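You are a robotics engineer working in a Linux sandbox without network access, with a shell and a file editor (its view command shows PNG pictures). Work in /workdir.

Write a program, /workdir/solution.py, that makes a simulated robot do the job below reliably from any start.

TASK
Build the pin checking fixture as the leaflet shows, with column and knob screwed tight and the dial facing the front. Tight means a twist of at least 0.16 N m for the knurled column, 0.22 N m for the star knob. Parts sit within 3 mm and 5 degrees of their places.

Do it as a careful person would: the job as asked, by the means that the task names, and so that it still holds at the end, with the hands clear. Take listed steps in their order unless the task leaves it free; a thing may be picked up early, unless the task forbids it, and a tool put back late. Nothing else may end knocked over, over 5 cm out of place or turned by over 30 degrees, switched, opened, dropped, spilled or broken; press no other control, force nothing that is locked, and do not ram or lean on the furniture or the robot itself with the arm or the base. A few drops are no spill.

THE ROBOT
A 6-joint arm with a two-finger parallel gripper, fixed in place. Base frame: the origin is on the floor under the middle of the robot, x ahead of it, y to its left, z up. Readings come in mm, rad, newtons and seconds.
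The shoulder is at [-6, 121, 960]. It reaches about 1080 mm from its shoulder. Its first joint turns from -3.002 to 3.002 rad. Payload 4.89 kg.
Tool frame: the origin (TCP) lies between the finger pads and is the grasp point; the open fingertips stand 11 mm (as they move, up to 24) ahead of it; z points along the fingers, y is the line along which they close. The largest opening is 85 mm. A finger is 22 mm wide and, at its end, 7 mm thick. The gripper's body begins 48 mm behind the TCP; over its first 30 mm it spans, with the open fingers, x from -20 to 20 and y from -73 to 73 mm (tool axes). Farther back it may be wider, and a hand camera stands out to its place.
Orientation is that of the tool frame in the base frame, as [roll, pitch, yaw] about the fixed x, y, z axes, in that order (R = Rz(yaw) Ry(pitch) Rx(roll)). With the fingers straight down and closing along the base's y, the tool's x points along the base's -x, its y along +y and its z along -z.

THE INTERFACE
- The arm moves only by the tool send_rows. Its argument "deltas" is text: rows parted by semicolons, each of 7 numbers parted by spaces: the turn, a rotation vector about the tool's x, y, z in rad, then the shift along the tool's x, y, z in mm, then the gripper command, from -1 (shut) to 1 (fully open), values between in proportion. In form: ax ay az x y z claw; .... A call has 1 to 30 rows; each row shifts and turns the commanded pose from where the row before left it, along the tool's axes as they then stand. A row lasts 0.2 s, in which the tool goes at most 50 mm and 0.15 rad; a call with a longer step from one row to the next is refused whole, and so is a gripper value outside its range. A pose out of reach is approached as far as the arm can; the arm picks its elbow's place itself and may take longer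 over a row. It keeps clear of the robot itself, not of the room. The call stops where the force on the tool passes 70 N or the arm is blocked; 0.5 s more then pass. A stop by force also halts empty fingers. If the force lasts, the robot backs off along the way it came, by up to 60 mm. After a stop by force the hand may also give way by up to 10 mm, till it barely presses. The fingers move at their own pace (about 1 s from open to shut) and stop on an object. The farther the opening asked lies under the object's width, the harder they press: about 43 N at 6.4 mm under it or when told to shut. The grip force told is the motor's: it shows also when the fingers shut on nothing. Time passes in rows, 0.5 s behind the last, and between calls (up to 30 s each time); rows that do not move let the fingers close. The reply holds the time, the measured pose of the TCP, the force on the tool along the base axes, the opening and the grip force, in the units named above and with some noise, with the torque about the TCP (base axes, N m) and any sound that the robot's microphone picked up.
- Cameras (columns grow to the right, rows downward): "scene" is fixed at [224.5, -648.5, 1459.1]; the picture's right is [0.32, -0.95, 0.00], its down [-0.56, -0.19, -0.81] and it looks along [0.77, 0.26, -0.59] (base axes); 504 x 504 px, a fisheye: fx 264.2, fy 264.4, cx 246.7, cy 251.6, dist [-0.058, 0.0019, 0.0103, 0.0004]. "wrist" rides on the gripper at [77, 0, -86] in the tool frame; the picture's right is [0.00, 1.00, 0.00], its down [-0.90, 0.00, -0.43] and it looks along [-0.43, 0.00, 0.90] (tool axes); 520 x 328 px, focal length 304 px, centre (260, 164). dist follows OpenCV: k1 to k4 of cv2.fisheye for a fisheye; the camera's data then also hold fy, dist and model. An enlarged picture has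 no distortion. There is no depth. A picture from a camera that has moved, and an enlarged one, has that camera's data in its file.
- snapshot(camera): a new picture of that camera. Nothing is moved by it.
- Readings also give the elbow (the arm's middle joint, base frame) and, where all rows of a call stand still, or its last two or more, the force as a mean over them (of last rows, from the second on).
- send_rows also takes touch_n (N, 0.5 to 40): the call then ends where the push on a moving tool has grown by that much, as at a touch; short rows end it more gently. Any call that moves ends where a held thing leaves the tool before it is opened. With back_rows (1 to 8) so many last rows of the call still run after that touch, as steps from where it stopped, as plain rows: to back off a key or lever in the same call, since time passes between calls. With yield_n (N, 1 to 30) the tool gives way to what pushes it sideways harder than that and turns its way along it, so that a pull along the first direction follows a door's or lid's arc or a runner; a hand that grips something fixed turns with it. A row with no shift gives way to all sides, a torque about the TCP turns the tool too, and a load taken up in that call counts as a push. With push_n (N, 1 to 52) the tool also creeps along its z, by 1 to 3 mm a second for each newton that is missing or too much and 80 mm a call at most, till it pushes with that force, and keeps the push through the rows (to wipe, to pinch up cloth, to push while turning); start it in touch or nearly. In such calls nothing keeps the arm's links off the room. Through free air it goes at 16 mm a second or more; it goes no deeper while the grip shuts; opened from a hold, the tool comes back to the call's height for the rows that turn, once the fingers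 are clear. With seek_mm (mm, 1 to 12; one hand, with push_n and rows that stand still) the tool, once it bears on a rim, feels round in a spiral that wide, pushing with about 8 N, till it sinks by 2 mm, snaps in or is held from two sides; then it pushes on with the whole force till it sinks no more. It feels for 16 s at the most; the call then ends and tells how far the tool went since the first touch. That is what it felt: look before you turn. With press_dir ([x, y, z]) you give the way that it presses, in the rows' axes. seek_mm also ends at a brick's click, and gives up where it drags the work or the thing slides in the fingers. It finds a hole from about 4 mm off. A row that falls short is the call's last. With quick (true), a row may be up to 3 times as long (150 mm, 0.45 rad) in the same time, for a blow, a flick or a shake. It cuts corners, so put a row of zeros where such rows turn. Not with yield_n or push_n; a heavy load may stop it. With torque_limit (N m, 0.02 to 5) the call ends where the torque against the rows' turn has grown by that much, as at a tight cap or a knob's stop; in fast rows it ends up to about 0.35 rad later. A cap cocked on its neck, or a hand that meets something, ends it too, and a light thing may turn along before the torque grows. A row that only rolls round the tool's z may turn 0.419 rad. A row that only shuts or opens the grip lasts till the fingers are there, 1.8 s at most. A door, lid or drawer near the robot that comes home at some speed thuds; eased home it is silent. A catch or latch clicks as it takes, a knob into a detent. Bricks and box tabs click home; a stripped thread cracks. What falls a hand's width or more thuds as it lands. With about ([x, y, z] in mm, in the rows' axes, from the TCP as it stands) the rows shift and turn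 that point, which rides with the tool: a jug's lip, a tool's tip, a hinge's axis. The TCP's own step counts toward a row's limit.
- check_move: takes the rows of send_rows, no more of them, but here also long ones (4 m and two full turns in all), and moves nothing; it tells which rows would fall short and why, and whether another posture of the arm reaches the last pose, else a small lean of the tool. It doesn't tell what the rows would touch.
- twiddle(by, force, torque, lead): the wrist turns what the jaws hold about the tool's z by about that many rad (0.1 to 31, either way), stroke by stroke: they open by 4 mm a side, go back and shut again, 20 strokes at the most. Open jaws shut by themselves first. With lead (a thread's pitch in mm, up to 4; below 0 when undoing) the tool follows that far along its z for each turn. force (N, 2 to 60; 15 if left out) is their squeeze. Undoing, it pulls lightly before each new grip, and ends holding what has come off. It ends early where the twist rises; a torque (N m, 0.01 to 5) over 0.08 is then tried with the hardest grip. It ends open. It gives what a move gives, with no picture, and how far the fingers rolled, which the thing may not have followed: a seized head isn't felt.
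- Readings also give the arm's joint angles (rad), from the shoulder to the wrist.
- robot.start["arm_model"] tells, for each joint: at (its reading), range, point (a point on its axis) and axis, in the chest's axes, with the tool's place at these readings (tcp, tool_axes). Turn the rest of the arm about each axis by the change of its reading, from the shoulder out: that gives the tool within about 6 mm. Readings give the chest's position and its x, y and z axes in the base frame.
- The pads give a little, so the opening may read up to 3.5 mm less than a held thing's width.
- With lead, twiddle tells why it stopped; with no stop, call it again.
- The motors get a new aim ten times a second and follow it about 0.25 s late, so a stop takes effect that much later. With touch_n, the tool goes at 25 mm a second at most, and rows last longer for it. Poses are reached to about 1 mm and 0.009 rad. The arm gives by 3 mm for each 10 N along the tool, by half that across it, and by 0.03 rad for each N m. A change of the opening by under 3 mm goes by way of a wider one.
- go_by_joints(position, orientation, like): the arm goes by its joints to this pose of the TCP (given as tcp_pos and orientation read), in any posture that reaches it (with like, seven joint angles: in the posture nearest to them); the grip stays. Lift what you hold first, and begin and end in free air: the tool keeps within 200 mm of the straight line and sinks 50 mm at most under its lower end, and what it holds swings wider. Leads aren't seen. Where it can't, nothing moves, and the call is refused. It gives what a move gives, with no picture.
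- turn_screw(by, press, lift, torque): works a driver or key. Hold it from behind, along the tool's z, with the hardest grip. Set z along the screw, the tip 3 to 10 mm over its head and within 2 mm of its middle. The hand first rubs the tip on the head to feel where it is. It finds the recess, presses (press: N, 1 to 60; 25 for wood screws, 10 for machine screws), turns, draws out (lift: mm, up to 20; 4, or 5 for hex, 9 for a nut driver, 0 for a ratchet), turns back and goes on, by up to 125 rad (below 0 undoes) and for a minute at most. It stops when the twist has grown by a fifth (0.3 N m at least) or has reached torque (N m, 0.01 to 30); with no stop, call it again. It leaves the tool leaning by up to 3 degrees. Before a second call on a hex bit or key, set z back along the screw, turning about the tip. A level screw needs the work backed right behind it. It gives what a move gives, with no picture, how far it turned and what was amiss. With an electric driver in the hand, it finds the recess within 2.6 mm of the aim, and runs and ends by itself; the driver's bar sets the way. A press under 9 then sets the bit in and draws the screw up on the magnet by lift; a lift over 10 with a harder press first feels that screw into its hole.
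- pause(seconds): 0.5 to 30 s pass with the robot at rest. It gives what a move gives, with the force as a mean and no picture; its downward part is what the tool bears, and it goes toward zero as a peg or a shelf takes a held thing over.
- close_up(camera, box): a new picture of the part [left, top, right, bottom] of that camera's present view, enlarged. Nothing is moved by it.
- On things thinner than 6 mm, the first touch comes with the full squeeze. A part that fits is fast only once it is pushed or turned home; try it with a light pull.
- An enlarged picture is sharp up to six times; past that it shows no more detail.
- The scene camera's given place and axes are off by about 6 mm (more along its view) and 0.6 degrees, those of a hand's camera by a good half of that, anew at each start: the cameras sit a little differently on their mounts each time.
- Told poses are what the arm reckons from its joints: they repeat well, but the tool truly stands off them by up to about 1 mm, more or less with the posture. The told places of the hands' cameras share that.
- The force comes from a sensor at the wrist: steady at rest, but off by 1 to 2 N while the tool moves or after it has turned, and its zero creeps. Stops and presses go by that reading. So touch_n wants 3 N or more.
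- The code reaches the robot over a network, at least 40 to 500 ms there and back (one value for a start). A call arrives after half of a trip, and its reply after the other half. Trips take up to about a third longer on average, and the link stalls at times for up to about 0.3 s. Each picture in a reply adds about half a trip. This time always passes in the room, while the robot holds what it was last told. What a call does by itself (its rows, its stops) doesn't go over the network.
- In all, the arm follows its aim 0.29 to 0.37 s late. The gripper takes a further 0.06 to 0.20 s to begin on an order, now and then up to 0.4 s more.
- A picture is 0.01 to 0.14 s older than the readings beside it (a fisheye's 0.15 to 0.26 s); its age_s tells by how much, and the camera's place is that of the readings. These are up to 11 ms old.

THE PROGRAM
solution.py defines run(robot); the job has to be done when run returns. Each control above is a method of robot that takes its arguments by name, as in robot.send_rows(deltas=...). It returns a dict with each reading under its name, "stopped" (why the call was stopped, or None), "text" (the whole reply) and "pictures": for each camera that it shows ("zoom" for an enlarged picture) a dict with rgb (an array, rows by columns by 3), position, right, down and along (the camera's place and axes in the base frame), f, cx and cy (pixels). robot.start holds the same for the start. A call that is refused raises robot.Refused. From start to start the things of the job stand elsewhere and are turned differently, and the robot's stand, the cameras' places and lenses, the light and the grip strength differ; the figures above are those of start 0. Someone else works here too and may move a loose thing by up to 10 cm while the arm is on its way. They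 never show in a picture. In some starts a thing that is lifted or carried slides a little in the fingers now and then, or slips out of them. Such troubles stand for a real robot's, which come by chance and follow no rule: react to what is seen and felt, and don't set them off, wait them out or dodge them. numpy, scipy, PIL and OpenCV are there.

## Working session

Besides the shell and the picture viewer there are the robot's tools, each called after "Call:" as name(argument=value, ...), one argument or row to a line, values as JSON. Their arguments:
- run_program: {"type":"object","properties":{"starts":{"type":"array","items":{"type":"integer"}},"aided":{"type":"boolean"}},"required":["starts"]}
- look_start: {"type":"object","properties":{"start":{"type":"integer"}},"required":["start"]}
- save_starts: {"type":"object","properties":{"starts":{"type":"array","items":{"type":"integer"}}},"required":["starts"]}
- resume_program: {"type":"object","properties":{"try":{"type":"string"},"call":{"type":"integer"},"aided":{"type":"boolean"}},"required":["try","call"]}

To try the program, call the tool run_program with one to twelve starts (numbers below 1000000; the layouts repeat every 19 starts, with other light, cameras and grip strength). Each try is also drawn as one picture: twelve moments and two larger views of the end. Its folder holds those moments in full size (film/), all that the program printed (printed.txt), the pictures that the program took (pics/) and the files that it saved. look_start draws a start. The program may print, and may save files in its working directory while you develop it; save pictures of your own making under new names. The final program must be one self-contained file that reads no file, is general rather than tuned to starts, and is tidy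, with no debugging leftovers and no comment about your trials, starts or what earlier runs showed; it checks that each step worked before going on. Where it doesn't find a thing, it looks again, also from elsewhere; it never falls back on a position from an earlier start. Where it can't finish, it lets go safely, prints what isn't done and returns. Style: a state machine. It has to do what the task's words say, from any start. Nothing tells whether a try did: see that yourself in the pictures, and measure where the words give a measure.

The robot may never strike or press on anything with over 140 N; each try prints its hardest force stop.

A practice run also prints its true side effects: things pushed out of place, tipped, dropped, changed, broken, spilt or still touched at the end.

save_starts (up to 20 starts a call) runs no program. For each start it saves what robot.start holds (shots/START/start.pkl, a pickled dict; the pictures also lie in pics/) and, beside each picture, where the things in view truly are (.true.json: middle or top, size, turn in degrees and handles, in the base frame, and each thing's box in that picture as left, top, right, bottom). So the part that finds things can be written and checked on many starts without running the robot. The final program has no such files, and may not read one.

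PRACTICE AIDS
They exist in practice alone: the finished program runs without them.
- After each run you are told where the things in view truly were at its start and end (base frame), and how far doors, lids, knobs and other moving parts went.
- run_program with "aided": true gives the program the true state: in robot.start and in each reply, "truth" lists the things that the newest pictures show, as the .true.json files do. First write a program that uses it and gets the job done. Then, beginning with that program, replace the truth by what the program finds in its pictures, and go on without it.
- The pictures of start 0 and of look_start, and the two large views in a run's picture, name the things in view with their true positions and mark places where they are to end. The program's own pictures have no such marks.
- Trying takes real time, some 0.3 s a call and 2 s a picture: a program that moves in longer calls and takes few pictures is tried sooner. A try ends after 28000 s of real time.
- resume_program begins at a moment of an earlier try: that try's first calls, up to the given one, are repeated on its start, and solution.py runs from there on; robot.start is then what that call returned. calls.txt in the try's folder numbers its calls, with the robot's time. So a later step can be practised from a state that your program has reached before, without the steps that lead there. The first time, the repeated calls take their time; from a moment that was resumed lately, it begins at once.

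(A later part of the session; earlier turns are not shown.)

```bash
cd /workdir; cat src/a_geom.py src/b_kinds.py
```

```text
import collections
import functools
import itertools
import math
from dataclasses import dataclass, field

import cv2
import numpy as np
from scipy.ndimage import uniform_filter
from scipy.optimize import least_squares
from scipy.spatial import ConvexHull
from scipy.spatial.transform import Rotation

BENCH = 740.0
UP = np.array([0.0, 0.0, 1.0])
DEGREE = math.pi / 180
QUARTER = math.pi / 2


# ---------------------------------------------------------------- poses and shapes (mm, rad)

def shift(x=0.0, y=0.0, z=0.0):
    pose = np.eye(4)
    pose[:3, 3] = x, y, z
    return pose


def turn(x=0.0, y=0.0, z=0.0):
    """The pose that turns by a rotation vector."""
    pose = np.eye(4)
    pose[:3, :3] = cv2.Rodrigues(np.array([x, y, z], float))[0]
    return pose


def inverse(pose):
    result = np.eye(4)
    result[:3, :3] = pose[:3, :3].T
    result[:3, 3] = -pose[:3, :3].T @ pose[:3, 3]
    return result


def apply(pose, points):
    return np.asarray(points, float) @ pose[:3, :3].T + pose[:3, 3]


def turn_vector(pose):
    return Rotation.from_matrix(pose[:3, :3]).as_rotvec()


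def blend(old, new, weight):
    """A weighted mean of two estimates of a pose; the new one alone if they don't agree."""
    change = inverse(old) @ new
    if norm(change[:3, 3]) > 1.3 or norm(turn_vector(change)) > 0.7 * DEGREE:
        return new
    return old @ shift(*change[:3, 3] * weight) @ turn(*turn_vector(change) * weight)


def heading(pose):
    return math.atan2(pose[1, 0], pose[0, 0])


def wrap(angle):
    return (angle + math.pi) % (2 * math.pi) - math.pi


def norm(vector):
    return float(np.linalg.norm(vector))


def angle_between(a, b):
    return math.acos(np.clip(np.dot(a, b) / norm(a) / norm(b), -1, 1))


def all_round(count):
    return [wrap(2 * math.pi * k / count) for k in range(count)]


def circle(radius, x=0.0, y=0.0, z=0.0):
    angles = np.array(all_round(32))
    return np.c_[x + radius * np.cos(angles), y + radius * np.sin(angles), np.full(len(angles), float(z))]


def rectangle(width, depth, x=0.0, y=0.0, z=0.0):
    return np.array([[x + i * width / 2, y + j * depth / 2, z] for i, j in ((-1, -1), (1, -1), (1, 1), (-1, 1))])


def box(width, depth, bottom, top, x=0.0, y=0.0):
    return np.vstack([rectangle(width, depth, x, y, bottom), rectangle(width, depth, x, y, top)])


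def prism(width, profile):
    """A convex (y, z) profile drawn out along x."""
    return np.array([[x, y, z] for x in (-width / 2, width / 2) for y, z in profile], float)


def cylinder(radius, bottom, top, chamfers=(0, 0), x=0.0, y=0.0):
    rings = {(radius - chamfers[0], bottom), (radius, bottom + chamfers[0]),
             (radius, top - chamfers[1]), (radius - chamfers[1], top)}
    return np.vstack([circle(r, x, y, z) for r, z in sorted(rings)])


def skin(piece, spacing):
    """Points about `spacing` apart on the surface of a convex piece."""
    points = [piece]
    for a, b, c in piece[ConvexHull(piece).simplices]:
        steps = math.ceil(max(norm(a - b), norm(b - c), norm(c - a)) / spacing * 1.5)
        i, j = np.triu_indices(steps + 1)
        points.append(a + np.outer(i / steps, b - a) + np.outer((steps - j) / steps, c - a))
    points = np.vstack(points)
    return points[np.unique(np.round(points / spacing), axis=0, return_index=True)[1]]


class Shape:
    """A union of convex pieces. `loops` are (points, normal) of rims and borders that show on its faces, or
    with no normal, of grooves round it; `studs` are pieces whose outline shows against the others."""

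    def __init__(self, pieces, loops=(), studs=()):
        self.groups = [list(pieces)] + [[stud] for stud in studs]
        self.pieces = list(pieces) + list(studs)
        self.loops = list(loops)
        self.points = np.vstack(self.pieces)
        self.low, self.high = self.points.min(0), self.points.max(0)
        self.middle = (self.low + self.high) / 2
        self.radius = np.linalg.norm(self.points - self.middle, axis=1).max()
        bulk = max(self.pieces, key=lambda piece: np.ptp(piece, axis=0).prod())
        self.pivot = (bulk.min(0) + bulk.max(0)) / 2 if len(self.pieces) > 2 else self.middle

    def planes(self):
        return [np.unique(ConvexHull(piece).equations.round(4), axis=0) for piece in self.pieces]

    def cloud(self):
        return np.vstack([skin(piece, np.clip(np.ptp(piece, axis=0).prod() ** (1 / 3) / 6, 3, 10)) for piece in self.pieces])

    def distance(self, points):
        """A lower bound of each point's distance from the shape; below zero inside."""
        return np.min([(points @ p[:, :3].T + p[:, 3]).max(1) for p in self.planes], axis=0)

    def gap(self, points, enough):
        """The least distance of the points from the shape, or `enough` if it is more than that."""
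        near = ((points > self.low - enough) & (points < self.high + enough)).all(1)
        return min(enough, self.distance(points[near]).min()) if near.any() else enough

    def covers(self, points, eye, margin):
        """Which points the shape, grown by the margin, hides from the eye."""
        rays = eye - points
        rays /= np.linalg.norm(rays, axis=1, keepdims=True)
        near = np.linalg.norm(np.cross(self.middle - points, rays), axis=1) < self.radius + margin
        hidden = np.zeros(len(points), bool)
        for planes in self.planes if near.any() else ():
            slope = rays[near] @ planes[:, :3].T + 1e-9
            crossing = (margin - points[near] @ planes[:, :3].T - planes[:, 3]) / slope
            enters = np.where(slope < 0, crossing, 1.5).max(1)
            hidden[near] |= enters < np.where(slope > 0, crossing, np.inf).min(1)
        return hidden


# ---------------------------------------------------------------- the things of the job

@dataclass
class Grip:
    """A way to hold a part. In each of its frames, y is the closing line and z the usual way in."""
    frames: list
    width: float
    depth: float            # how far the fingertips usually pass a frame's origin
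    patch: np.ndarray       # (x, z) points of a frame at which a pad can bear on the part


@dataclass(eq=False)
class Kind:
    shape: Shape
    paint: str
    painted: list = None    # the pieces that bear the paint, if not all
    sides: int = 1          # how often it looks the same in a turn about its z; 0 if it is round
    rests: list = field(default_factory=lambda: [np.eye(4)])   # poses on a flat top, the usual one first
    doubles: list = ()      # moves after which it looks nearly the same
    grips: list = ()
    entry: float = 0.0      # the way from its first touch at the fixture to its seat
    drop: float = 0.0       # how far above its seat it is brought, for want of room for the fingers
    torque: tuple = None    # N m that it must be screwed to, and that are aimed at
    lean: float = 20.0      # degrees by which the hand may lean while fitting it
    tolerance: float = 2.3  # mm by which it may sit beside its seat
    mark: tuple = None      # the point at which that is measured, if not its middle


DOWN = turn(y=math.pi)
LAID = turn(x=-QUARTER)


def on_top(*loops):
    return [(loop, UP) for loop in loops]


def resting(shape, attitude):
    return shift(z=-apply(attitude, shape.points)[:, 2].min()) @ attitude


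def side_grip(bottom, top, tips, width, headings=all_round(24), breadth=0.0):
    """A grip from above on upright faces that run from bottom to top, with the fingertips at height `tips`."""
    middle = (max(bottom, tips) + min(top, tips + 24)) / 2
    patch = np.array(list(itertools.product(np.linspace(-breadth / 2, breadth / 2, 9 if breadth else 1),
                                            np.linspace(middle - top, middle - bottom, 33))))
    return Grip([shift(z=middle) @ turn(z=angle) @ DOWN for angle in headings], width, middle - tips, patch)


def loose_part(shape, paint, grips, attitudes, **more):
    return Kind(shape, paint, rests=[resting(shape, a) for a in attitudes], grips=grips, **more)


def make_kinds():
    upright, flipped = np.eye(4), turn(x=math.pi)
    along, across = (0, math.pi), (QUARTER, -QUARTER)

    base = Shape([box(147, 141, 0, 8), box(150, 144, 8, 24)],
                 on_top(circle(6.2, 0, 52, 24), circle(4.25, -32.5, -38, 24), rectangle(150, 0, 0, -12, 24),
                        rectangle(150, 144, z=24),
                        rectangle(13.2, 37, 17, -38, 24), rectangle(13.2, 37, -17, -38, 24)),
                 [cylinder(4, 24, 38, (0, 1), y=20)])
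    block = Shape([box(220, 60, 0, 26), box(66, 60, 26, 54, 77)],
                  on_top(circle(4.5, 76, 0, 54), circle(6.5, 10, 0, 26), circle(4.5, -35, 0, 26)))
    cradle = Shape([box(70, 50, 0, 5.5), box(8, 36, 5.5, 20, 18), box(8, 36, 5.5, 20, -18)])
    leaflet = Shape([prism(420, [(-96, 0), (96, 0), (40, 265)])])
    vee = Shape([prism(12, [(0, 0), (s * 18, 0), (s * 18, 26), (s * 7.2, 26), (0, 18.8)]) for s in (-1, 1)],
                on_top(rectangle(12, 0, 0, -7.2, 26), rectangle(12, 0, 0, 7.2, 26)))
    stop = Shape([cylinder(4, 0, 12.5, (0.8, 0)), cylinder(7.5, 12.5, 49, (0.5, 1.1))])
    pin = Shape([cylinder(6, -24, 24, (0.8, 0.8))],
                [(circle(6, z=s * z), None) for s in (-1, 1) for z in (20, 21.1)]
                + [(circle(2.2, z=s * 24), s * UP) for s in (-1, 1)])
    column = Shape([cylinder(13, 0, 30), cylinder(7, 30, 69, (0, 3)), cylinder(4, 69, 86, (0, 1))])
    rod = Shape([cylinder(6, 0, 85, (1, 1))])
    sleeve = Shape([cylinder(12, 0, 20, (0.5, 0.5))])
    arm = Shape([box(27.8, 116.8, 0, 13.8)],
                on_top(circle(6.2, 0, -45, 13.8), circle(7.2, 0, 13.2, 13.8), circle(6.4, 0, 45.3, 13.8)))
    washer = Shape([cylinder(13, 0, 9, (0.4, 0.4))])
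    knob = Shape([cylinder(11, 0, 11), cylinder(16.4, 11, 25, (0, 2.6))]
                 + [cylinder(6, 11, 25, (0, 2.6), 13.7 * math.cos(a), 13.7 * math.sin(a)) for a in all_round(6)])
    bush = Shape([cylinder(6, 0, 12, (0.8, 0)), cylinder(10, 12, 22, (0.5, 0.5))])

    facing = turn(x=QUARTER)
    face = apply(facing, cylinder(25.3, 9.9, 10))
    dial = Shape([apply(facing, cylinder(26, -10, 5)), apply(facing, cylinder(28, 5, 10, (0, 0.5))),
                  cylinder(6, -31.5, -25), cylinder(4, -54.5, -25, (1.5, 0)), cylinder(2, -77, -54, (1.2, 0)),
                  cylinder(4, 25, 36.5, (0, 0.5))], [(apply(facing, circle(25.3, z=10)), np.array([0, -1, 0]))])
    by_bezel = Grip([facing @ shift(z=7.5) @ turn(z=angle) @ DOWN for angle in all_round(24)], 56, 12,
                    np.c_[np.zeros(11), np.linspace(-2.5, 2.5, 11)])
    by_middle = Grip([turn(z=angle) @ turn(y=QUARTER) for angle in all_round(24)], 12, 5,
                     np.c_[np.linspace(-12, 12, 25), np.zeros(25)])

    return {
        'base': Kind(base, 'slate', [box(150, 84, 8, 24, y=30)]),
        'block': Kind(block, 'wood'),
        'cradle': Kind(cradle, 'wood', sides=2),
        'leaflet': Kind(leaflet, 'white'),
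        'vee': loose_part(vee, 'dark', [side_grip(0, 22, 11, 12, across, 30), side_grip(0, 26, 11, 36, along, 10)],
                          [upright, turn(y=QUARTER), LAID, flipped], entry=6, sides=2, doubles=[shift(z=26) @ flipped]),
        'stop': loose_part(stop, 'yellow', [side_grip(13, 48, 35, 15)], [upright, LAID, flipped], entry=12.5,
                           painted=stop.pieces[1:], sides=0),
        'pin': loose_part(pin, 'steel', [by_middle], [LAID], entry=3, drop=6, sides=0,
                          doubles=[shift(z=2.5), shift(z=-2.5)]),
        'column': loose_part(column, 'steel', [side_grip(0, 30, 17, 26), side_grip(31, 66, 36, 14)],
                             [upright, LAID], entry=14, torque=(0.16, 0.34), lean=1, sides=0),
        'rod': loose_part(rod, 'steel', [side_grip(1, 84, 56, 12)], [upright, LAID], entry=16, sides=0),
        'sleeve': loose_part(sleeve, 'red', [side_grip(0.5, 19.5, 4, 24)], [upright, LAID], entry=56, sides=0),
        'arm': loose_part(arm, 'blue', [side_grip(0, 14, 2.5, 28, across, 40)], [upright, turn(y=QUARTER)], entry=36,
                          doubles=[turn(z=math.pi)], tolerance=2.0, mark=(0, -45, 7)),
        'washer': loose_part(washer, 'dark', [side_grip(0.5, 8.5, 1.5, 26)], [upright, LAID], entry=22, sides=0),
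        'knob': loose_part(knob, 'dark', [side_grip(11, 22.5, 10, 35.5, all_round(6), 14)],
                           [upright, LAID, flipped], entry=13, torque=(0.22, 0.27), lean=1, sides=6,
                           doubles=[turn(z=20 * DEGREE), turn(z=-20 * DEGREE)]),
        'bush': loose_part(bush, 'yellow', [side_grip(12.5, 21.5, 13.5, 20)], [upright, LAID, flipped],
                           entry=12, sides=0, tolerance=2.9),
        'dial': loose_part(dial, 'white', [by_bezel], [LAID, facing], entry=45.5, lean=50, painted=[face],
                           tolerance=2.9, mark=(0, 0, -35)),
    }


KINDS = make_kinds()


@dataclass(eq=False)
class Thing:
    name: str
    kind: Kind
    seat: np.ndarray = None     # where it belongs, in the frame of the fixture's base
    host: 'Thing' = None        # the part that takes it there, if that has some play of its own
    mouth: tuple = None         # the point of the host at which it goes on or in
    carrier: object = None      # what it rides on: a holder, the base or the arm; None on the bench
    place: np.ndarray = None    # its pose on the carrier; None while that isn't known
    last_rest: np.ndarray = None    # its pose before it was picked up or went missing
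    last_seen: np.ndarray = None    # the point at which it went missing
    false_leads: list = field(default_factory=list)    # points at which a close look didn't find it
    examined: bool = False      # whether it has been looked at from all round where it is

    @property
    def pose(self):
        if self.carrier is None:
            return self.place
        return None if self.carrier.pose is None else self.carrier.pose @ self.place

    @pose.setter
    def pose(self, pose):
        self.place = pose if self.carrier is None else inverse(self.carrier.pose) @ pose

    def put(self, pose, carrier=None):
        if self.pose is not None and (self.carrier is None or isinstance(self.carrier, Thing)):
            self.last_rest = self.pose
        self.carrier, self.examined = carrier, False
        self.pose = pose

    def lose(self):
        self.last_seen = self.middle
        self.put(None)

    def dismiss(self):
        """Gives up what was taken for the thing."""
        self.false_leads.append(self.middle)
        self.last_seen = self.middle if self.last_seen is None else self.last_seen
        self.carrier = self.place = None

    @property
    def body(self):
        return self.kind.shape, self.pose

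    @property
    def middle(self):
        return apply(self.pose, self.kind.shape.middle)


def finger_reach(width):
    """How far the fingertips stand ahead of the TCP at an opening."""
    return math.sqrt(57.5 ** 2 - (width / 2 - 5.5) ** 2) - 33


@functools.lru_cache(maxsize=None)
def hand(width):
    """The gripper at a whole number of mm of opening, in the tool frame: its fingers, their links and its body."""
    y, z = width / 2, finger_reach(width)
    fingers, links = [], []
    for s in (-1, 1):
        fingers += [box(22, 7.5, z - 38, z, y=s * (y + 3.75)), box(16, 14.5, z - 34, z - 6, y=s * (y + 7.25))]
        links += [prism(28, [(s * y, z - 33), (s * (y + 15), z - 31), (s * (y + 33), z - 40), (s * y, z - 50)]),
                  prism(40, [(s * y, z - 42), (s * (y + 33), z - 42), (s * 70, z - 90), (s * 66, -95), (s * 8, -80)])]
    body = [box(40, 60, -80, -48), cylinder(40, -200, -78), box(22, 24, -120, -76, -47), box(38, 28, -116, -76, 83)]
    return Shape(fingers), Shape(links), Shape(body)
```

```bash
cd /workdir; cat src/c_vision.py
```

```text
# ---------------------------------------------------------------- seeing

class Camera:
    """What has been learnt of the wrist camera: how it truly sits on its mount, and how it shows the bench."""

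    def __init__(self, picture, tool):
        self.correction = np.eye(4)
        self.bench_tint = None
        told = shift(*picture['position'])
        told[:3, :3] = Rotation.from_matrix(np.c_[picture['right'], picture['down'], picture['along']]).as_matrix()
        self.mount = inverse(tool) @ told
        self.plain = View(self, picture, tool, OPEN)

    def box_round(self, points, tool):
        """The part of the plain picture, in the same proportions, that holds the points."""
        local = apply(inverse(tool @ self.mount @ self.correction), points)
        pixels = self.plain.centre + self.plain.focal * local[:, :2] / np.maximum(local[:, 2:], 1)
        size = self.plain.size
        low, high = np.clip(pixels.min(0), 0, size), np.clip(pixels.max(0), 0, size)
        half = size / 2 * np.clip(((high - low + 24) / size).max(), 0.2, 1)
        middle = np.clip((low + high) / 2, half, size - half)
        return [*(middle - half).tolist(), *(middle + half).tolist()]

    def learn_tint(self, views):
        """The bench's tint is the commonest one among bright, warm pixels."""
        tints = np.vstack([view.tints[::4, ::4].reshape(-1, 3) for view in views])
        tints = tints[(tints[:, 1] > 0.1) & (tints[:, 1] < 0.34) & (tints[:, 2] > 4.5), :2]
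        centre = np.median(tints, axis=0)
        for reach in (0.06, 0.04, 0.03):
            centre = tints[np.linalg.norm(tints - centre, axis=1) < reach].mean(0)
        self.bench_tint = centre


PAINTS = {   # from log red/green, log green/blue and log brightness, each less the bench's
    'bare': lambda a, b, v: (abs(a) < 0.045) & (b > -0.06) & (b < 0.085) & (v > -0.6),
    'slate': lambda a, b, v: (a < -0.115) & (a > -0.32) & (b > -0.36) & (v > -1.3),
    'wood': lambda a, b, v: (a > 0.06) & (b > 0.05) & (b < 0.62) & (a < b + 0.15),
    'white': lambda a, b, v: (b < -0.08) & (a > -0.14) & (v > -0.05),
    'steel': lambda a, b, v: (b < -0.05) & (a > -0.14) & (b > -0.3),
    'yellow': lambda a, b, v: b > 0.42 + np.maximum(a - 0.15, 0),
    'red': lambda a, b, v: (a > 0.25) & (a > b + 0.2),
    'blue': lambda a, b, v: (b < -0.38) & (a < -0.2),
    'dark': lambda a, b, v: (v < -0.75) & (abs(a + 0.06) < 0.16) & (abs(b + 0.13) < 0.2),
}


class View:
    """A picture of the wrist camera, taken at a pose of the tool and an opening of the fingers."""

    def __init__(self, camera, picture, tool, opening):
        self.camera, self.tool = camera, tool
        self.hand = [(shape, tool) for shape in hand(round(opening))[:2]]
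        self.image = cv2.GaussianBlur(picture['rgb'].astype(np.float32), (0, 0), 0.7)
        self.size = np.array(self.image.shape[1::-1])
        self.focal = picture['f']
        self.centre = np.array([picture['cx'], picture['cy']]) - 0.5

    @property
    def pose(self):
        return self.tool @ self.camera.mount @ self.camera.correction

    @property
    def eye(self):
        return self.pose[:3, 3]

    def tints(self):
        smooth = cv2.GaussianBlur(self.image, (0, 0), 0.8) + 8
        red, green, blue = np.log(smooth).transpose(2, 0, 1)
        return np.dstack([red - green, green - blue, np.log(smooth.mean(2))])

    def paints(self):
        a, b = (self.tints[..., :2] - self.camera.bench_tint).transpose(2, 0, 1)
        brightness = self.tints[..., 2]
        bench = (abs(a) < 0.03) & (abs(b) < 0.04)
        level = np.percentile(brightness[bench], 60) if bench.mean() > 0.03 else np.percentile(brightness, 90)
        return {name: test(a, b, brightness - level) for name, test in PAINTS.items()}

    def detail(self):
        return cv2.morphologyEx(self.tints[..., 2], cv2.MORPH_GRADIENT, np.ones((3, 3))) > 0.16

    def project(self, points):
        local = apply(inverse(self.pose), points)
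        return self.centre + self.focal * local[..., :2] / np.maximum(local[..., 2:], 1)

    def at_height(self, pixels, height):
        """Where the pixels' rays meet a level plane."""
        slopes = (np.asarray(pixels, float) - self.centre) / self.focal
        rays = np.concatenate([slopes, np.ones_like(slopes[..., :1])], -1) @ self.pose[:3, :3].T
        return self.eye + rays * (height - self.eye[2]) / np.minimum(rays[..., 2:], -1e-3)

    def shows(self, pixels, border=3):
        return ((pixels > border) & (pixels < self.size - 1 - border)).all(-1)

    def read(self, layer, pixels):
        columns, rows = np.moveaxis(np.clip(np.round(pixels), 0, self.size - 1).astype(int), -1, 0)
        return layer[rows, columns]

    def hides(self, points, bodies):
        """Which points lie behind the hand or behind one of the bodies."""
        hidden = np.zeros(len(points), bool)
        for margin, group in ((0.6, self.hand), (0.2, bodies)):
            for shape, pose in group:
                local = inverse(pose)
                hidden |= shape.covers(apply(local, points), apply(local, self.eye), margin)
        return hidden

    def silhouette(self, pieces, pose):
        mask = np.zeros(self.image.shape[:2], np.uint8)
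        for piece in pieces:
            corners = cv2.convexHull(np.clip(self.project(apply(pose, piece)), -9999, 9999).astype(np.float32))
            cv2.fillConvexPoly(mask, np.round(corners * 8).astype(np.int32), 1, shift=3)
        return mask.view(bool)

    def covered(self, bodies):
        """The pixels on or just beside any of the bodies."""
        mask = np.zeros(self.image.shape[:2], np.uint8)
        for shape, pose in bodies:
            mask |= self.silhouette(shape.pieces, pose)
        return cv2.dilate(mask, np.ones((7, 7))).view(bool)


def pace(corners, pixels, step):
    """Points every few pixels along a closed line, with the line's normals in the picture."""
    sides = np.roll(pixels, -1, 0) - pixels
    lengths = np.maximum(np.hypot(*sides.T), 1e-6)
    marks = np.r_[0, np.cumsum(lengths)]
    places = np.arange(step / 2, marks[-1], max(step, marks[-1] / 2000))
    i = np.searchsorted(marks, places) - 1
    share = ((places - marks[i]) / lengths[i])[:, None]
    return corners[i] + share * (np.roll(corners, -1, 0) - corners)[i], sides[i, ::-1] * [1, -1] / lengths[i, None]


def outline(pieces, pose, view, step):
    """Points on the outline of a union of pieces, with outward normals in the picture."""
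    hulls = []
    for piece in pieces:
        corners = apply(pose, piece)
        pixels = view.project(corners)
        order = cv2.convexHull(pixels.astype(np.float32), returnPoints=False)[:, 0]
        hulls.append((corners[order], pixels[order]))
    found = []
    for k, hull in enumerate(hulls):
        points, normals = pace(*hull, step)
        beside = view.project(points) + normals
        free = np.ones(len(points), bool)
        for _, pixels in hulls[:k] + hulls[k + 1:]:
            outward = (np.roll(pixels, -1, 0) - pixels)[:, ::-1] * [1, -1]
            free &= (beside @ outward.T > (pixels * outward).sum(1)).any(1)
        found.append((points[free], normals[free]))
    return [np.vstack(column) for column in zip(*found)]


class Edges:
    """The edges that a body should show in a view, and the picture's contrast across each of them."""

    def __init__(self, view, body, others, reach):
        shape, pose = body
        self.scale = view.focal / norm(apply(pose, shape.middle) - view.eye)
        self.reach = float(np.clip(math.ceil(reach * self.scale), 3, 90))
        step = np.clip(shape.radius * self.scale / 25, 2, 6)
        found = [outline(group, pose, view, step) for group in shape.groups]
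        for points, normal in shape.loops:
            corners = apply(pose, points)
            if normal is None or angle_between(view.eye - corners.mean(0), pose[:3, :3] @ normal) < 70 * DEGREE:
                points, normals = pace(corners, view.project(corners), step)
                open_to_view = ~shape.covers(apply(inverse(pose), points), apply(inverse(pose), view.eye), -0.1)
                found.append((points[open_to_view], normals[open_to_view]))
        points, normals = (np.vstack(column) for column in zip(*found))
        seen = view.shows(view.project(points))
        seen[seen] = ~view.hides(points[seen], others)
        self.view, self.share_seen = view, seen.mean() if len(seen) else 0.0
        self.points, self.normals = points[seen], normals[seen]
        self.offsets = np.arange(-self.reach, self.reach + 0.1, 0.5)

    def contrast(self):
        offsets = np.arange(-self.reach - 1, self.reach + 1.1, 0.5)
        lines = self.view.project(self.points)[:, None] + offsets[:, None] * self.normals[:, None]
        tangents = self.normals[:, None, ::-1] * [1, -1]
        colours = sum(cv2.remap(self.view.image, (lines + k * tangents).astype(np.float32), None, cv2.INTER_LINEAR,
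                                borderMode=cv2.BORDER_REPLICATE) for k in (-1.2, 0, 1.2)) / 3
        return np.linalg.norm(colours[:, 4:] - colours[:, :-4], axis=2) / 2

    def peaks(self):
        """The strength, from 0 to 1, of each crest of the contrast; 0 beside the crests."""
        c = self.contrast
        crest = np.pad((c[:, 1:-1] >= c[:, 2:]) & (c[:, 1:-1] > c[:, :-2]), ((0, 0), (1, 1)))
        return crest * np.clip((c - 2) / (c + 3), 0, 1)

    def nearest(self):
        """For each point, the offset in pixels of its likeliest edge, and that edge's strength."""
        k = (self.peaks * np.exp(-(self.offsets / self.reach) ** 2)).argmax(1).clip(1, len(self.offsets) - 2)
        rows = np.arange(len(k))
        before, peak, after = (self.contrast[rows, k + i] for i in (-1, 0, 1))
        vertex = 0.25 * (before - after) / np.minimum(before - 2 * peak + after, -1e-3)
        return self.offsets[k] + vertex.clip(-0.5, 0.5), self.peaks[rows, k]

    def slopes(self, frame):
        """Pixels across each edge for small shifts along, and turns about, the axes of a frame."""
        camera = self.view.pose
        local = apply(inverse(camera), self.points)
        pull = np.c_[self.normals, -(self.normals * local[:, :2]).sum(1) / local[:, 2]] * self.view.focal / local[:, 2:]
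        pull = pull @ camera[:3, :3].T @ frame[:3, :3]
        return np.c_[pull, np.cross(apply(inverse(frame), self.points), pull)]


def edges_of(bodies, views, others, reach):
    edges = [Edges(view, body, list(others) + [b for b in bodies if b is not body], reach)
             for view in views for body in bodies
             if view.shows(view.project(apply(body[1], body[0].middle)), -body[0].radius * view.focal / 150)]
    return [e for e in edges if len(e.points) > 4]


def robust_step(slopes, edges, spread, so_far):
    """The change of the unknowns that best brings the edges onto those of the picture."""
    offsets, strength = (np.concatenate(column) for column in zip(*(e.nearest() for e in edges)))
    step = np.zeros(len(spread))
    for tolerance in (2, 1.3, 0.9, 0.7):
        weights = strength / (1 + ((slopes @ step - offsets) / tolerance) ** 2) / 8
        stiffness = slopes.T @ (slopes * weights[:, None]) + np.diag(spread ** -2.0)
        step = np.linalg.solve(stiffness, slopes.T @ (weights * offsets) - so_far / spread ** 2)
    return step


def best_jump(slopes, edges, spread):
    """The change, out of a grid over the spread, that brings most edges near an edge of the picture."""
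    reach = np.abs(slopes).mean(0) * spread
    counts = np.ceil(reach / 0.7) * (reach > 0.3)
    while np.prod(2 * counts + 1) > 3000:
        counts[counts.argmax()] -= 1
    jumps = np.stack(np.meshgrid(*(np.linspace(-s, s, int(2 * n + 1)) * (n > 0) for s, n in zip(spread, counts))), -1)
    jumps = jumps.reshape(-1, len(spread))
    blur = max(1.0, (reach / np.maximum(counts, 1)).max())
    score, first = np.zeros(len(jumps)), 0
    for e in edges:
        size = 2 * round(blur) + 1
        strength = cv2.blur(cv2.dilate(e.peaks.astype(np.float32), np.ones((1, size))), (size, 1))
        places = np.round((jumps @ slopes[first:first + len(strength)].T + e.reach) * 2).astype(int)
        score += strength[np.arange(len(strength)), places.clip(0, len(e.offsets) - 1)].sum(1)
        first += len(strength)
    return jumps[(score * (1 - 0.02 * ((jumps / spread) ** 2).sum(1))).argmax()]


@dataclass
class Match:
    pose: np.ndarray
    support: float = 0.0    # the share of its visible edges that the pictures bear out
    seen: float = 0.0       # the largest share of its edges that any of the pictures could show


def support(bodies, views, others):
    edges = edges_of(bodies, views, others, 0)
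    if not edges:
        return 0.0, 0.0
    hits = [(abs(offset) < max(1.3, 0.35 * e.scale)) * np.minimum(strength / 0.4, 1)
            for e in edges for offset, strength in [e.nearest()]]
    return float(np.concatenate(hits).mean()), max(e.share_seen for e in edges)


def match(shape, pose, views, others, spread, frame=None, riders=()):
    """Fits a shape to the edges in the views. `spread` bounds the search: shifts along and turns about the axes
    of `frame` (level axes at the shape's pivot, if none is given). `riders` are bodies that move with it."""
    frame = shift(*apply(pose, shape.pivot)) if frame is None else frame
    spread = np.maximum(np.array(spread, float), 1e-5)
    lever = np.r_[np.ones(3), np.full(3, shape.radius)]
    change = np.zeros(6)

    def moved():
        motion = frame @ shift(*change[:3]) @ turn(*change[3:]) @ inverse(frame)
        return [(s, motion @ p) for s, p in [(shape, pose), *riders]]

    for share in (1, 0.35, 0, 0, 0):
        edges = edges_of(moved(), views, others, max(norm(spread * lever) * share, 0.6))
        if not edges:
            return Match(pose)
        slopes = np.vstack([e.slopes(frame) for e in edges])
        change += best_jump(slopes, edges, spread * share) if share else robust_step(slopes, edges, spread, change)
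    return Match(moved()[0][1], *support(moved(), views, others))


def level(distance, degrees=0.0, height=0.0):
    """The spread of a thing that stays level."""
    return distance, distance, height, 0, 0, degrees * DEGREE


def calibrate(camera, thing, views):
    """Finds how the camera truly sits, and with it the thing's pose, from views of it from all round:
    roughly from where each view alone puts the thing, then finely from all edges."""
    spread = np.array([5, 5, 0.05, 0.001, 0.001, 0.05] + [3] * 3 + [0.006] * 3)
    shape, pose, correction = *thing.body, camera.correction
    marks = [view.project(apply(match(shape, pose, [view], [], level(20, 3, 4)).pose, shape.pieces[0])) for view in views]

    def misses(change):
        thing.pose = pose @ shift(*change[:3]) @ turn(*change[3:6])
        camera.correction = correction @ shift(*change[6:9]) @ turn(*change[9:])
        pixels = [view.project(apply(thing.pose, shape.pieces[0])) for view in views]
        return np.r_[np.subtract(pixels, marks).ravel() / 3, change / spread]

    change = least_squares(misses, np.zeros(12), x_scale=spread, loss='soft_l1').x
    for reach in (3, 2, 1.5, 1, 0, 0):
        misses(change)
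        edges = edges_of([thing.body], views, [], reach)
        slopes = np.vstack([np.c_[e.slopes(thing.pose), -e.slopes(e.view.pose)] for e in edges])
        change += robust_step(slopes, edges, spread, change)
    misses(change)
    return support([thing.body], views, [])[0]


def paint_share(kind, pose, views, others):
    """The share of a kind's outline that has its paint just inside."""
    inside = []
    for view in views:
        points, normals = outline(kind.painted or kind.shape.pieces, pose, view, 3)
        pixels = view.project(points) - normals * max(2.5, 1.5 * view.focal / norm(pose[:3, 3] - view.eye))
        seen = view.shows(pixels)
        seen[seen] = ~view.hides(points[seen], others)
        inside += list(view.read(view.paints[kind.paint], pixels[seen]))
    return float(np.mean(inside)) if inside else 0.0


def blobs(view, paint, explained, gaps=9):
    """Masks of the patches of a paint. Steel mirrors the bench, so any sharp detail may be steel, with gaps
    of some pixels in it; but only where it isn't explained otherwise."""
    mask = view.paints[paint]
    if paint == 'steel':
        mask = (mask | view.detail) & ~explained
    if paint in ('steel', 'dark', 'white'):
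        mask = mask & ~view.covered(view.hand)
    mask = cv2.morphologyEx(mask.astype(np.uint8), cv2.MORPH_OPEN, np.ones((2, 2)))
    mask = cv2.morphologyEx(mask, cv2.MORPH_CLOSE, np.ones((gaps, gaps) if paint == 'steel' else (3, 3)))
    for contour in cv2.findContours(mask, cv2.RETR_EXTERNAL, cv2.CHAIN_APPROX_SIMPLE)[0]:
        if cv2.contourArea(contour) > 25:
            yield cv2.drawContours(np.zeros_like(mask), [contour], 0, 1, -1).view(bool)


def guesses(kind, rest, height, view, blob, empty):
    """The poses of a kind, resting at a height, that best cover a blob and keep off the empty pixels;
    with how well each covers it."""
    pieces = kind.painted or kind.shape.pieces
    corners = apply(rest, np.vstack(pieces))
    middle = (corners.min(0) + corners.max(0)) / 2
    target = np.argwhere(blob).mean(0)[::-1]
    standing = abs(rest[2, 2]) > 0.99
    count = 1 if standing and kind.sides == 0 else 36 // (kind.sides if standing else 1)
    area, found = blob.sum(), []
    for k in range(count):
        attitude = turn(z=k * 10 * DEGREE)
        pose = shift(*view.at_height(target, height + middle[2])) @ attitude @ shift(*-middle) @ rest
        mask = view.silhouette(pieces, pose)
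        covered = np.count_nonzero(mask)
        if not 0.2 < area / max(covered, 1) < 3:
            if k > 1 and not found:
                break
            continue
        overlap = np.count_nonzero(mask & blob) / np.count_nonzero(mask | blob)
        whole = view.silhouette(kind.shape.pieces, pose) if kind.painted else mask
        found.append((overlap - 2 * empty[whole].mean() * bool(kind.painted), overlap, pose))
    return [(overlap, pose) for _, overlap, pose in sorted(found, key=lambda f: -f[0])[:4] if overlap > 0.25]


class Space:
    """Cells of the air over the bench round a point, each with a cost: by about how many mm the views speak
    against a kind's filling it. In it a thing is sought that may lie in any way."""

    UNSEEN, WORST = 2.0, 6.0

    def __init__(self, kind, views, others, centre, reach):
        self.shape, self.step = kind.shape, max(reach / 55, 1.2)
        self.low = np.r_[centre[:2] - reach, max(BENCH - 6, centre[2] - reach)]
        high = np.r_[centre[:2] + reach, min(BENCH + 170, centre[2] + reach)]
        self.points = np.stack(np.meshgrid(*map(np.arange, self.low, high, [self.step] * 3), indexing='ij'), -1)
        self.costs = np.mean([self.dissent(kind, view, others, view.focal / norm(centre - view.eye)) for view in views], 0)
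        self.costs[self.points[..., 2] < BENCH - 1] = self.WORST
        for shape, pose in others:
            corners = apply(pose, shape.points)
            near = ((self.points > corners.min(0)) & (self.points < corners.max(0))).all(-1)
            self.costs[near] += self.WORST * (shape.distance(apply(inverse(pose), self.points[near])) < -1)
        self.random = np.random.default_rng(0)

    def dissent(self, kind, view, others, scale):
        """Each cell's distance from the kind's paint in a view."""
        hidden = view.covered(view.hand + [body for body in others if not 60 < body[0].radius < 150])
        paint = np.zeros_like(hidden)
        for name in {kind.paint, 'steel' if kind.painted else kind.paint}:
            for blob in blobs(view, name, hidden, round(6 * scale) | 1):
                paint |= blob & (blob.sum() < 6 * (self.shape.radius * scale) ** 2)
        costs = np.minimum(cv2.distanceTransform((~paint).view(np.uint8), cv2.DIST_L2, 3) / scale, self.WORST)
        costs[hidden] = np.minimum(costs[hidden], self.UNSEEN)
        pixels = view.project(self.points)
        return np.where(view.shows(pixels), view.read(costs, pixels), self.UNSEEN + 1)

    def leads(self):
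        """The likeliest points, apart from each other, to lie inside the thing."""
        costs = uniform_filter(self.costs, max(3, round(9 / self.step)))
        for _ in range(5):
            if costs.min() > self.UNSEEN - 0.2:
                break
            point = self.points[np.unravel_index(costs.argmin(), costs.shape)]
            costs[np.linalg.norm(self.points - point, axis=-1) < self.shape.radius + 10] = self.WORST
            yield point

    def poses(self, point, count):
        """The best few poses, unlike each other, that a swarm of random ones round a point settles in."""
        shape, random, swarm = self.shape, self.random, 300
        marks = random.choice(shape.cloud, 150) - shape.middle
        spots = point + random.normal(0, shape.radius / 3, (swarm, 3))
        turns, costs = Rotation.from_quat(random.normal(size=(swarm, 4))).as_matrix(), np.full(swarm, math.inf)
        for size in np.geomspace(0.4, 0.02, 120):
            new_spots = spots + random.normal(0, size * shape.radius / 2, (swarm, 3))
            new_turns = Rotation.from_rotvec(random.normal(0, size, (swarm, 3))).as_matrix() @ turns
            cells = np.round((marks @ new_turns.transpose(0, 2, 1) + new_spots[:, None] - self.low) / self.step)
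            new_costs = self.costs[tuple(np.clip(cells, 0, np.array(self.costs.shape) - 1).astype(int).T)].mean(0)
            better = new_costs < costs
            spots[better], turns[better], costs[better] = new_spots[better], new_turns[better], new_costs[better]
        found = []
        for k in np.argsort(costs)[:60]:
            pose = shift(*spots[k])
            pose[:3, :3] = turns[k]
            if len(found) < count and costs[k] < min(costs.min() + 0.8, self.UNSEEN + 0.5) and all(
                    shape.distance(apply(inverse(other) @ pose, marks)).max() > 2.5 for other in found):
                found.append(pose @ shift(*-shape.middle))
        return found
```

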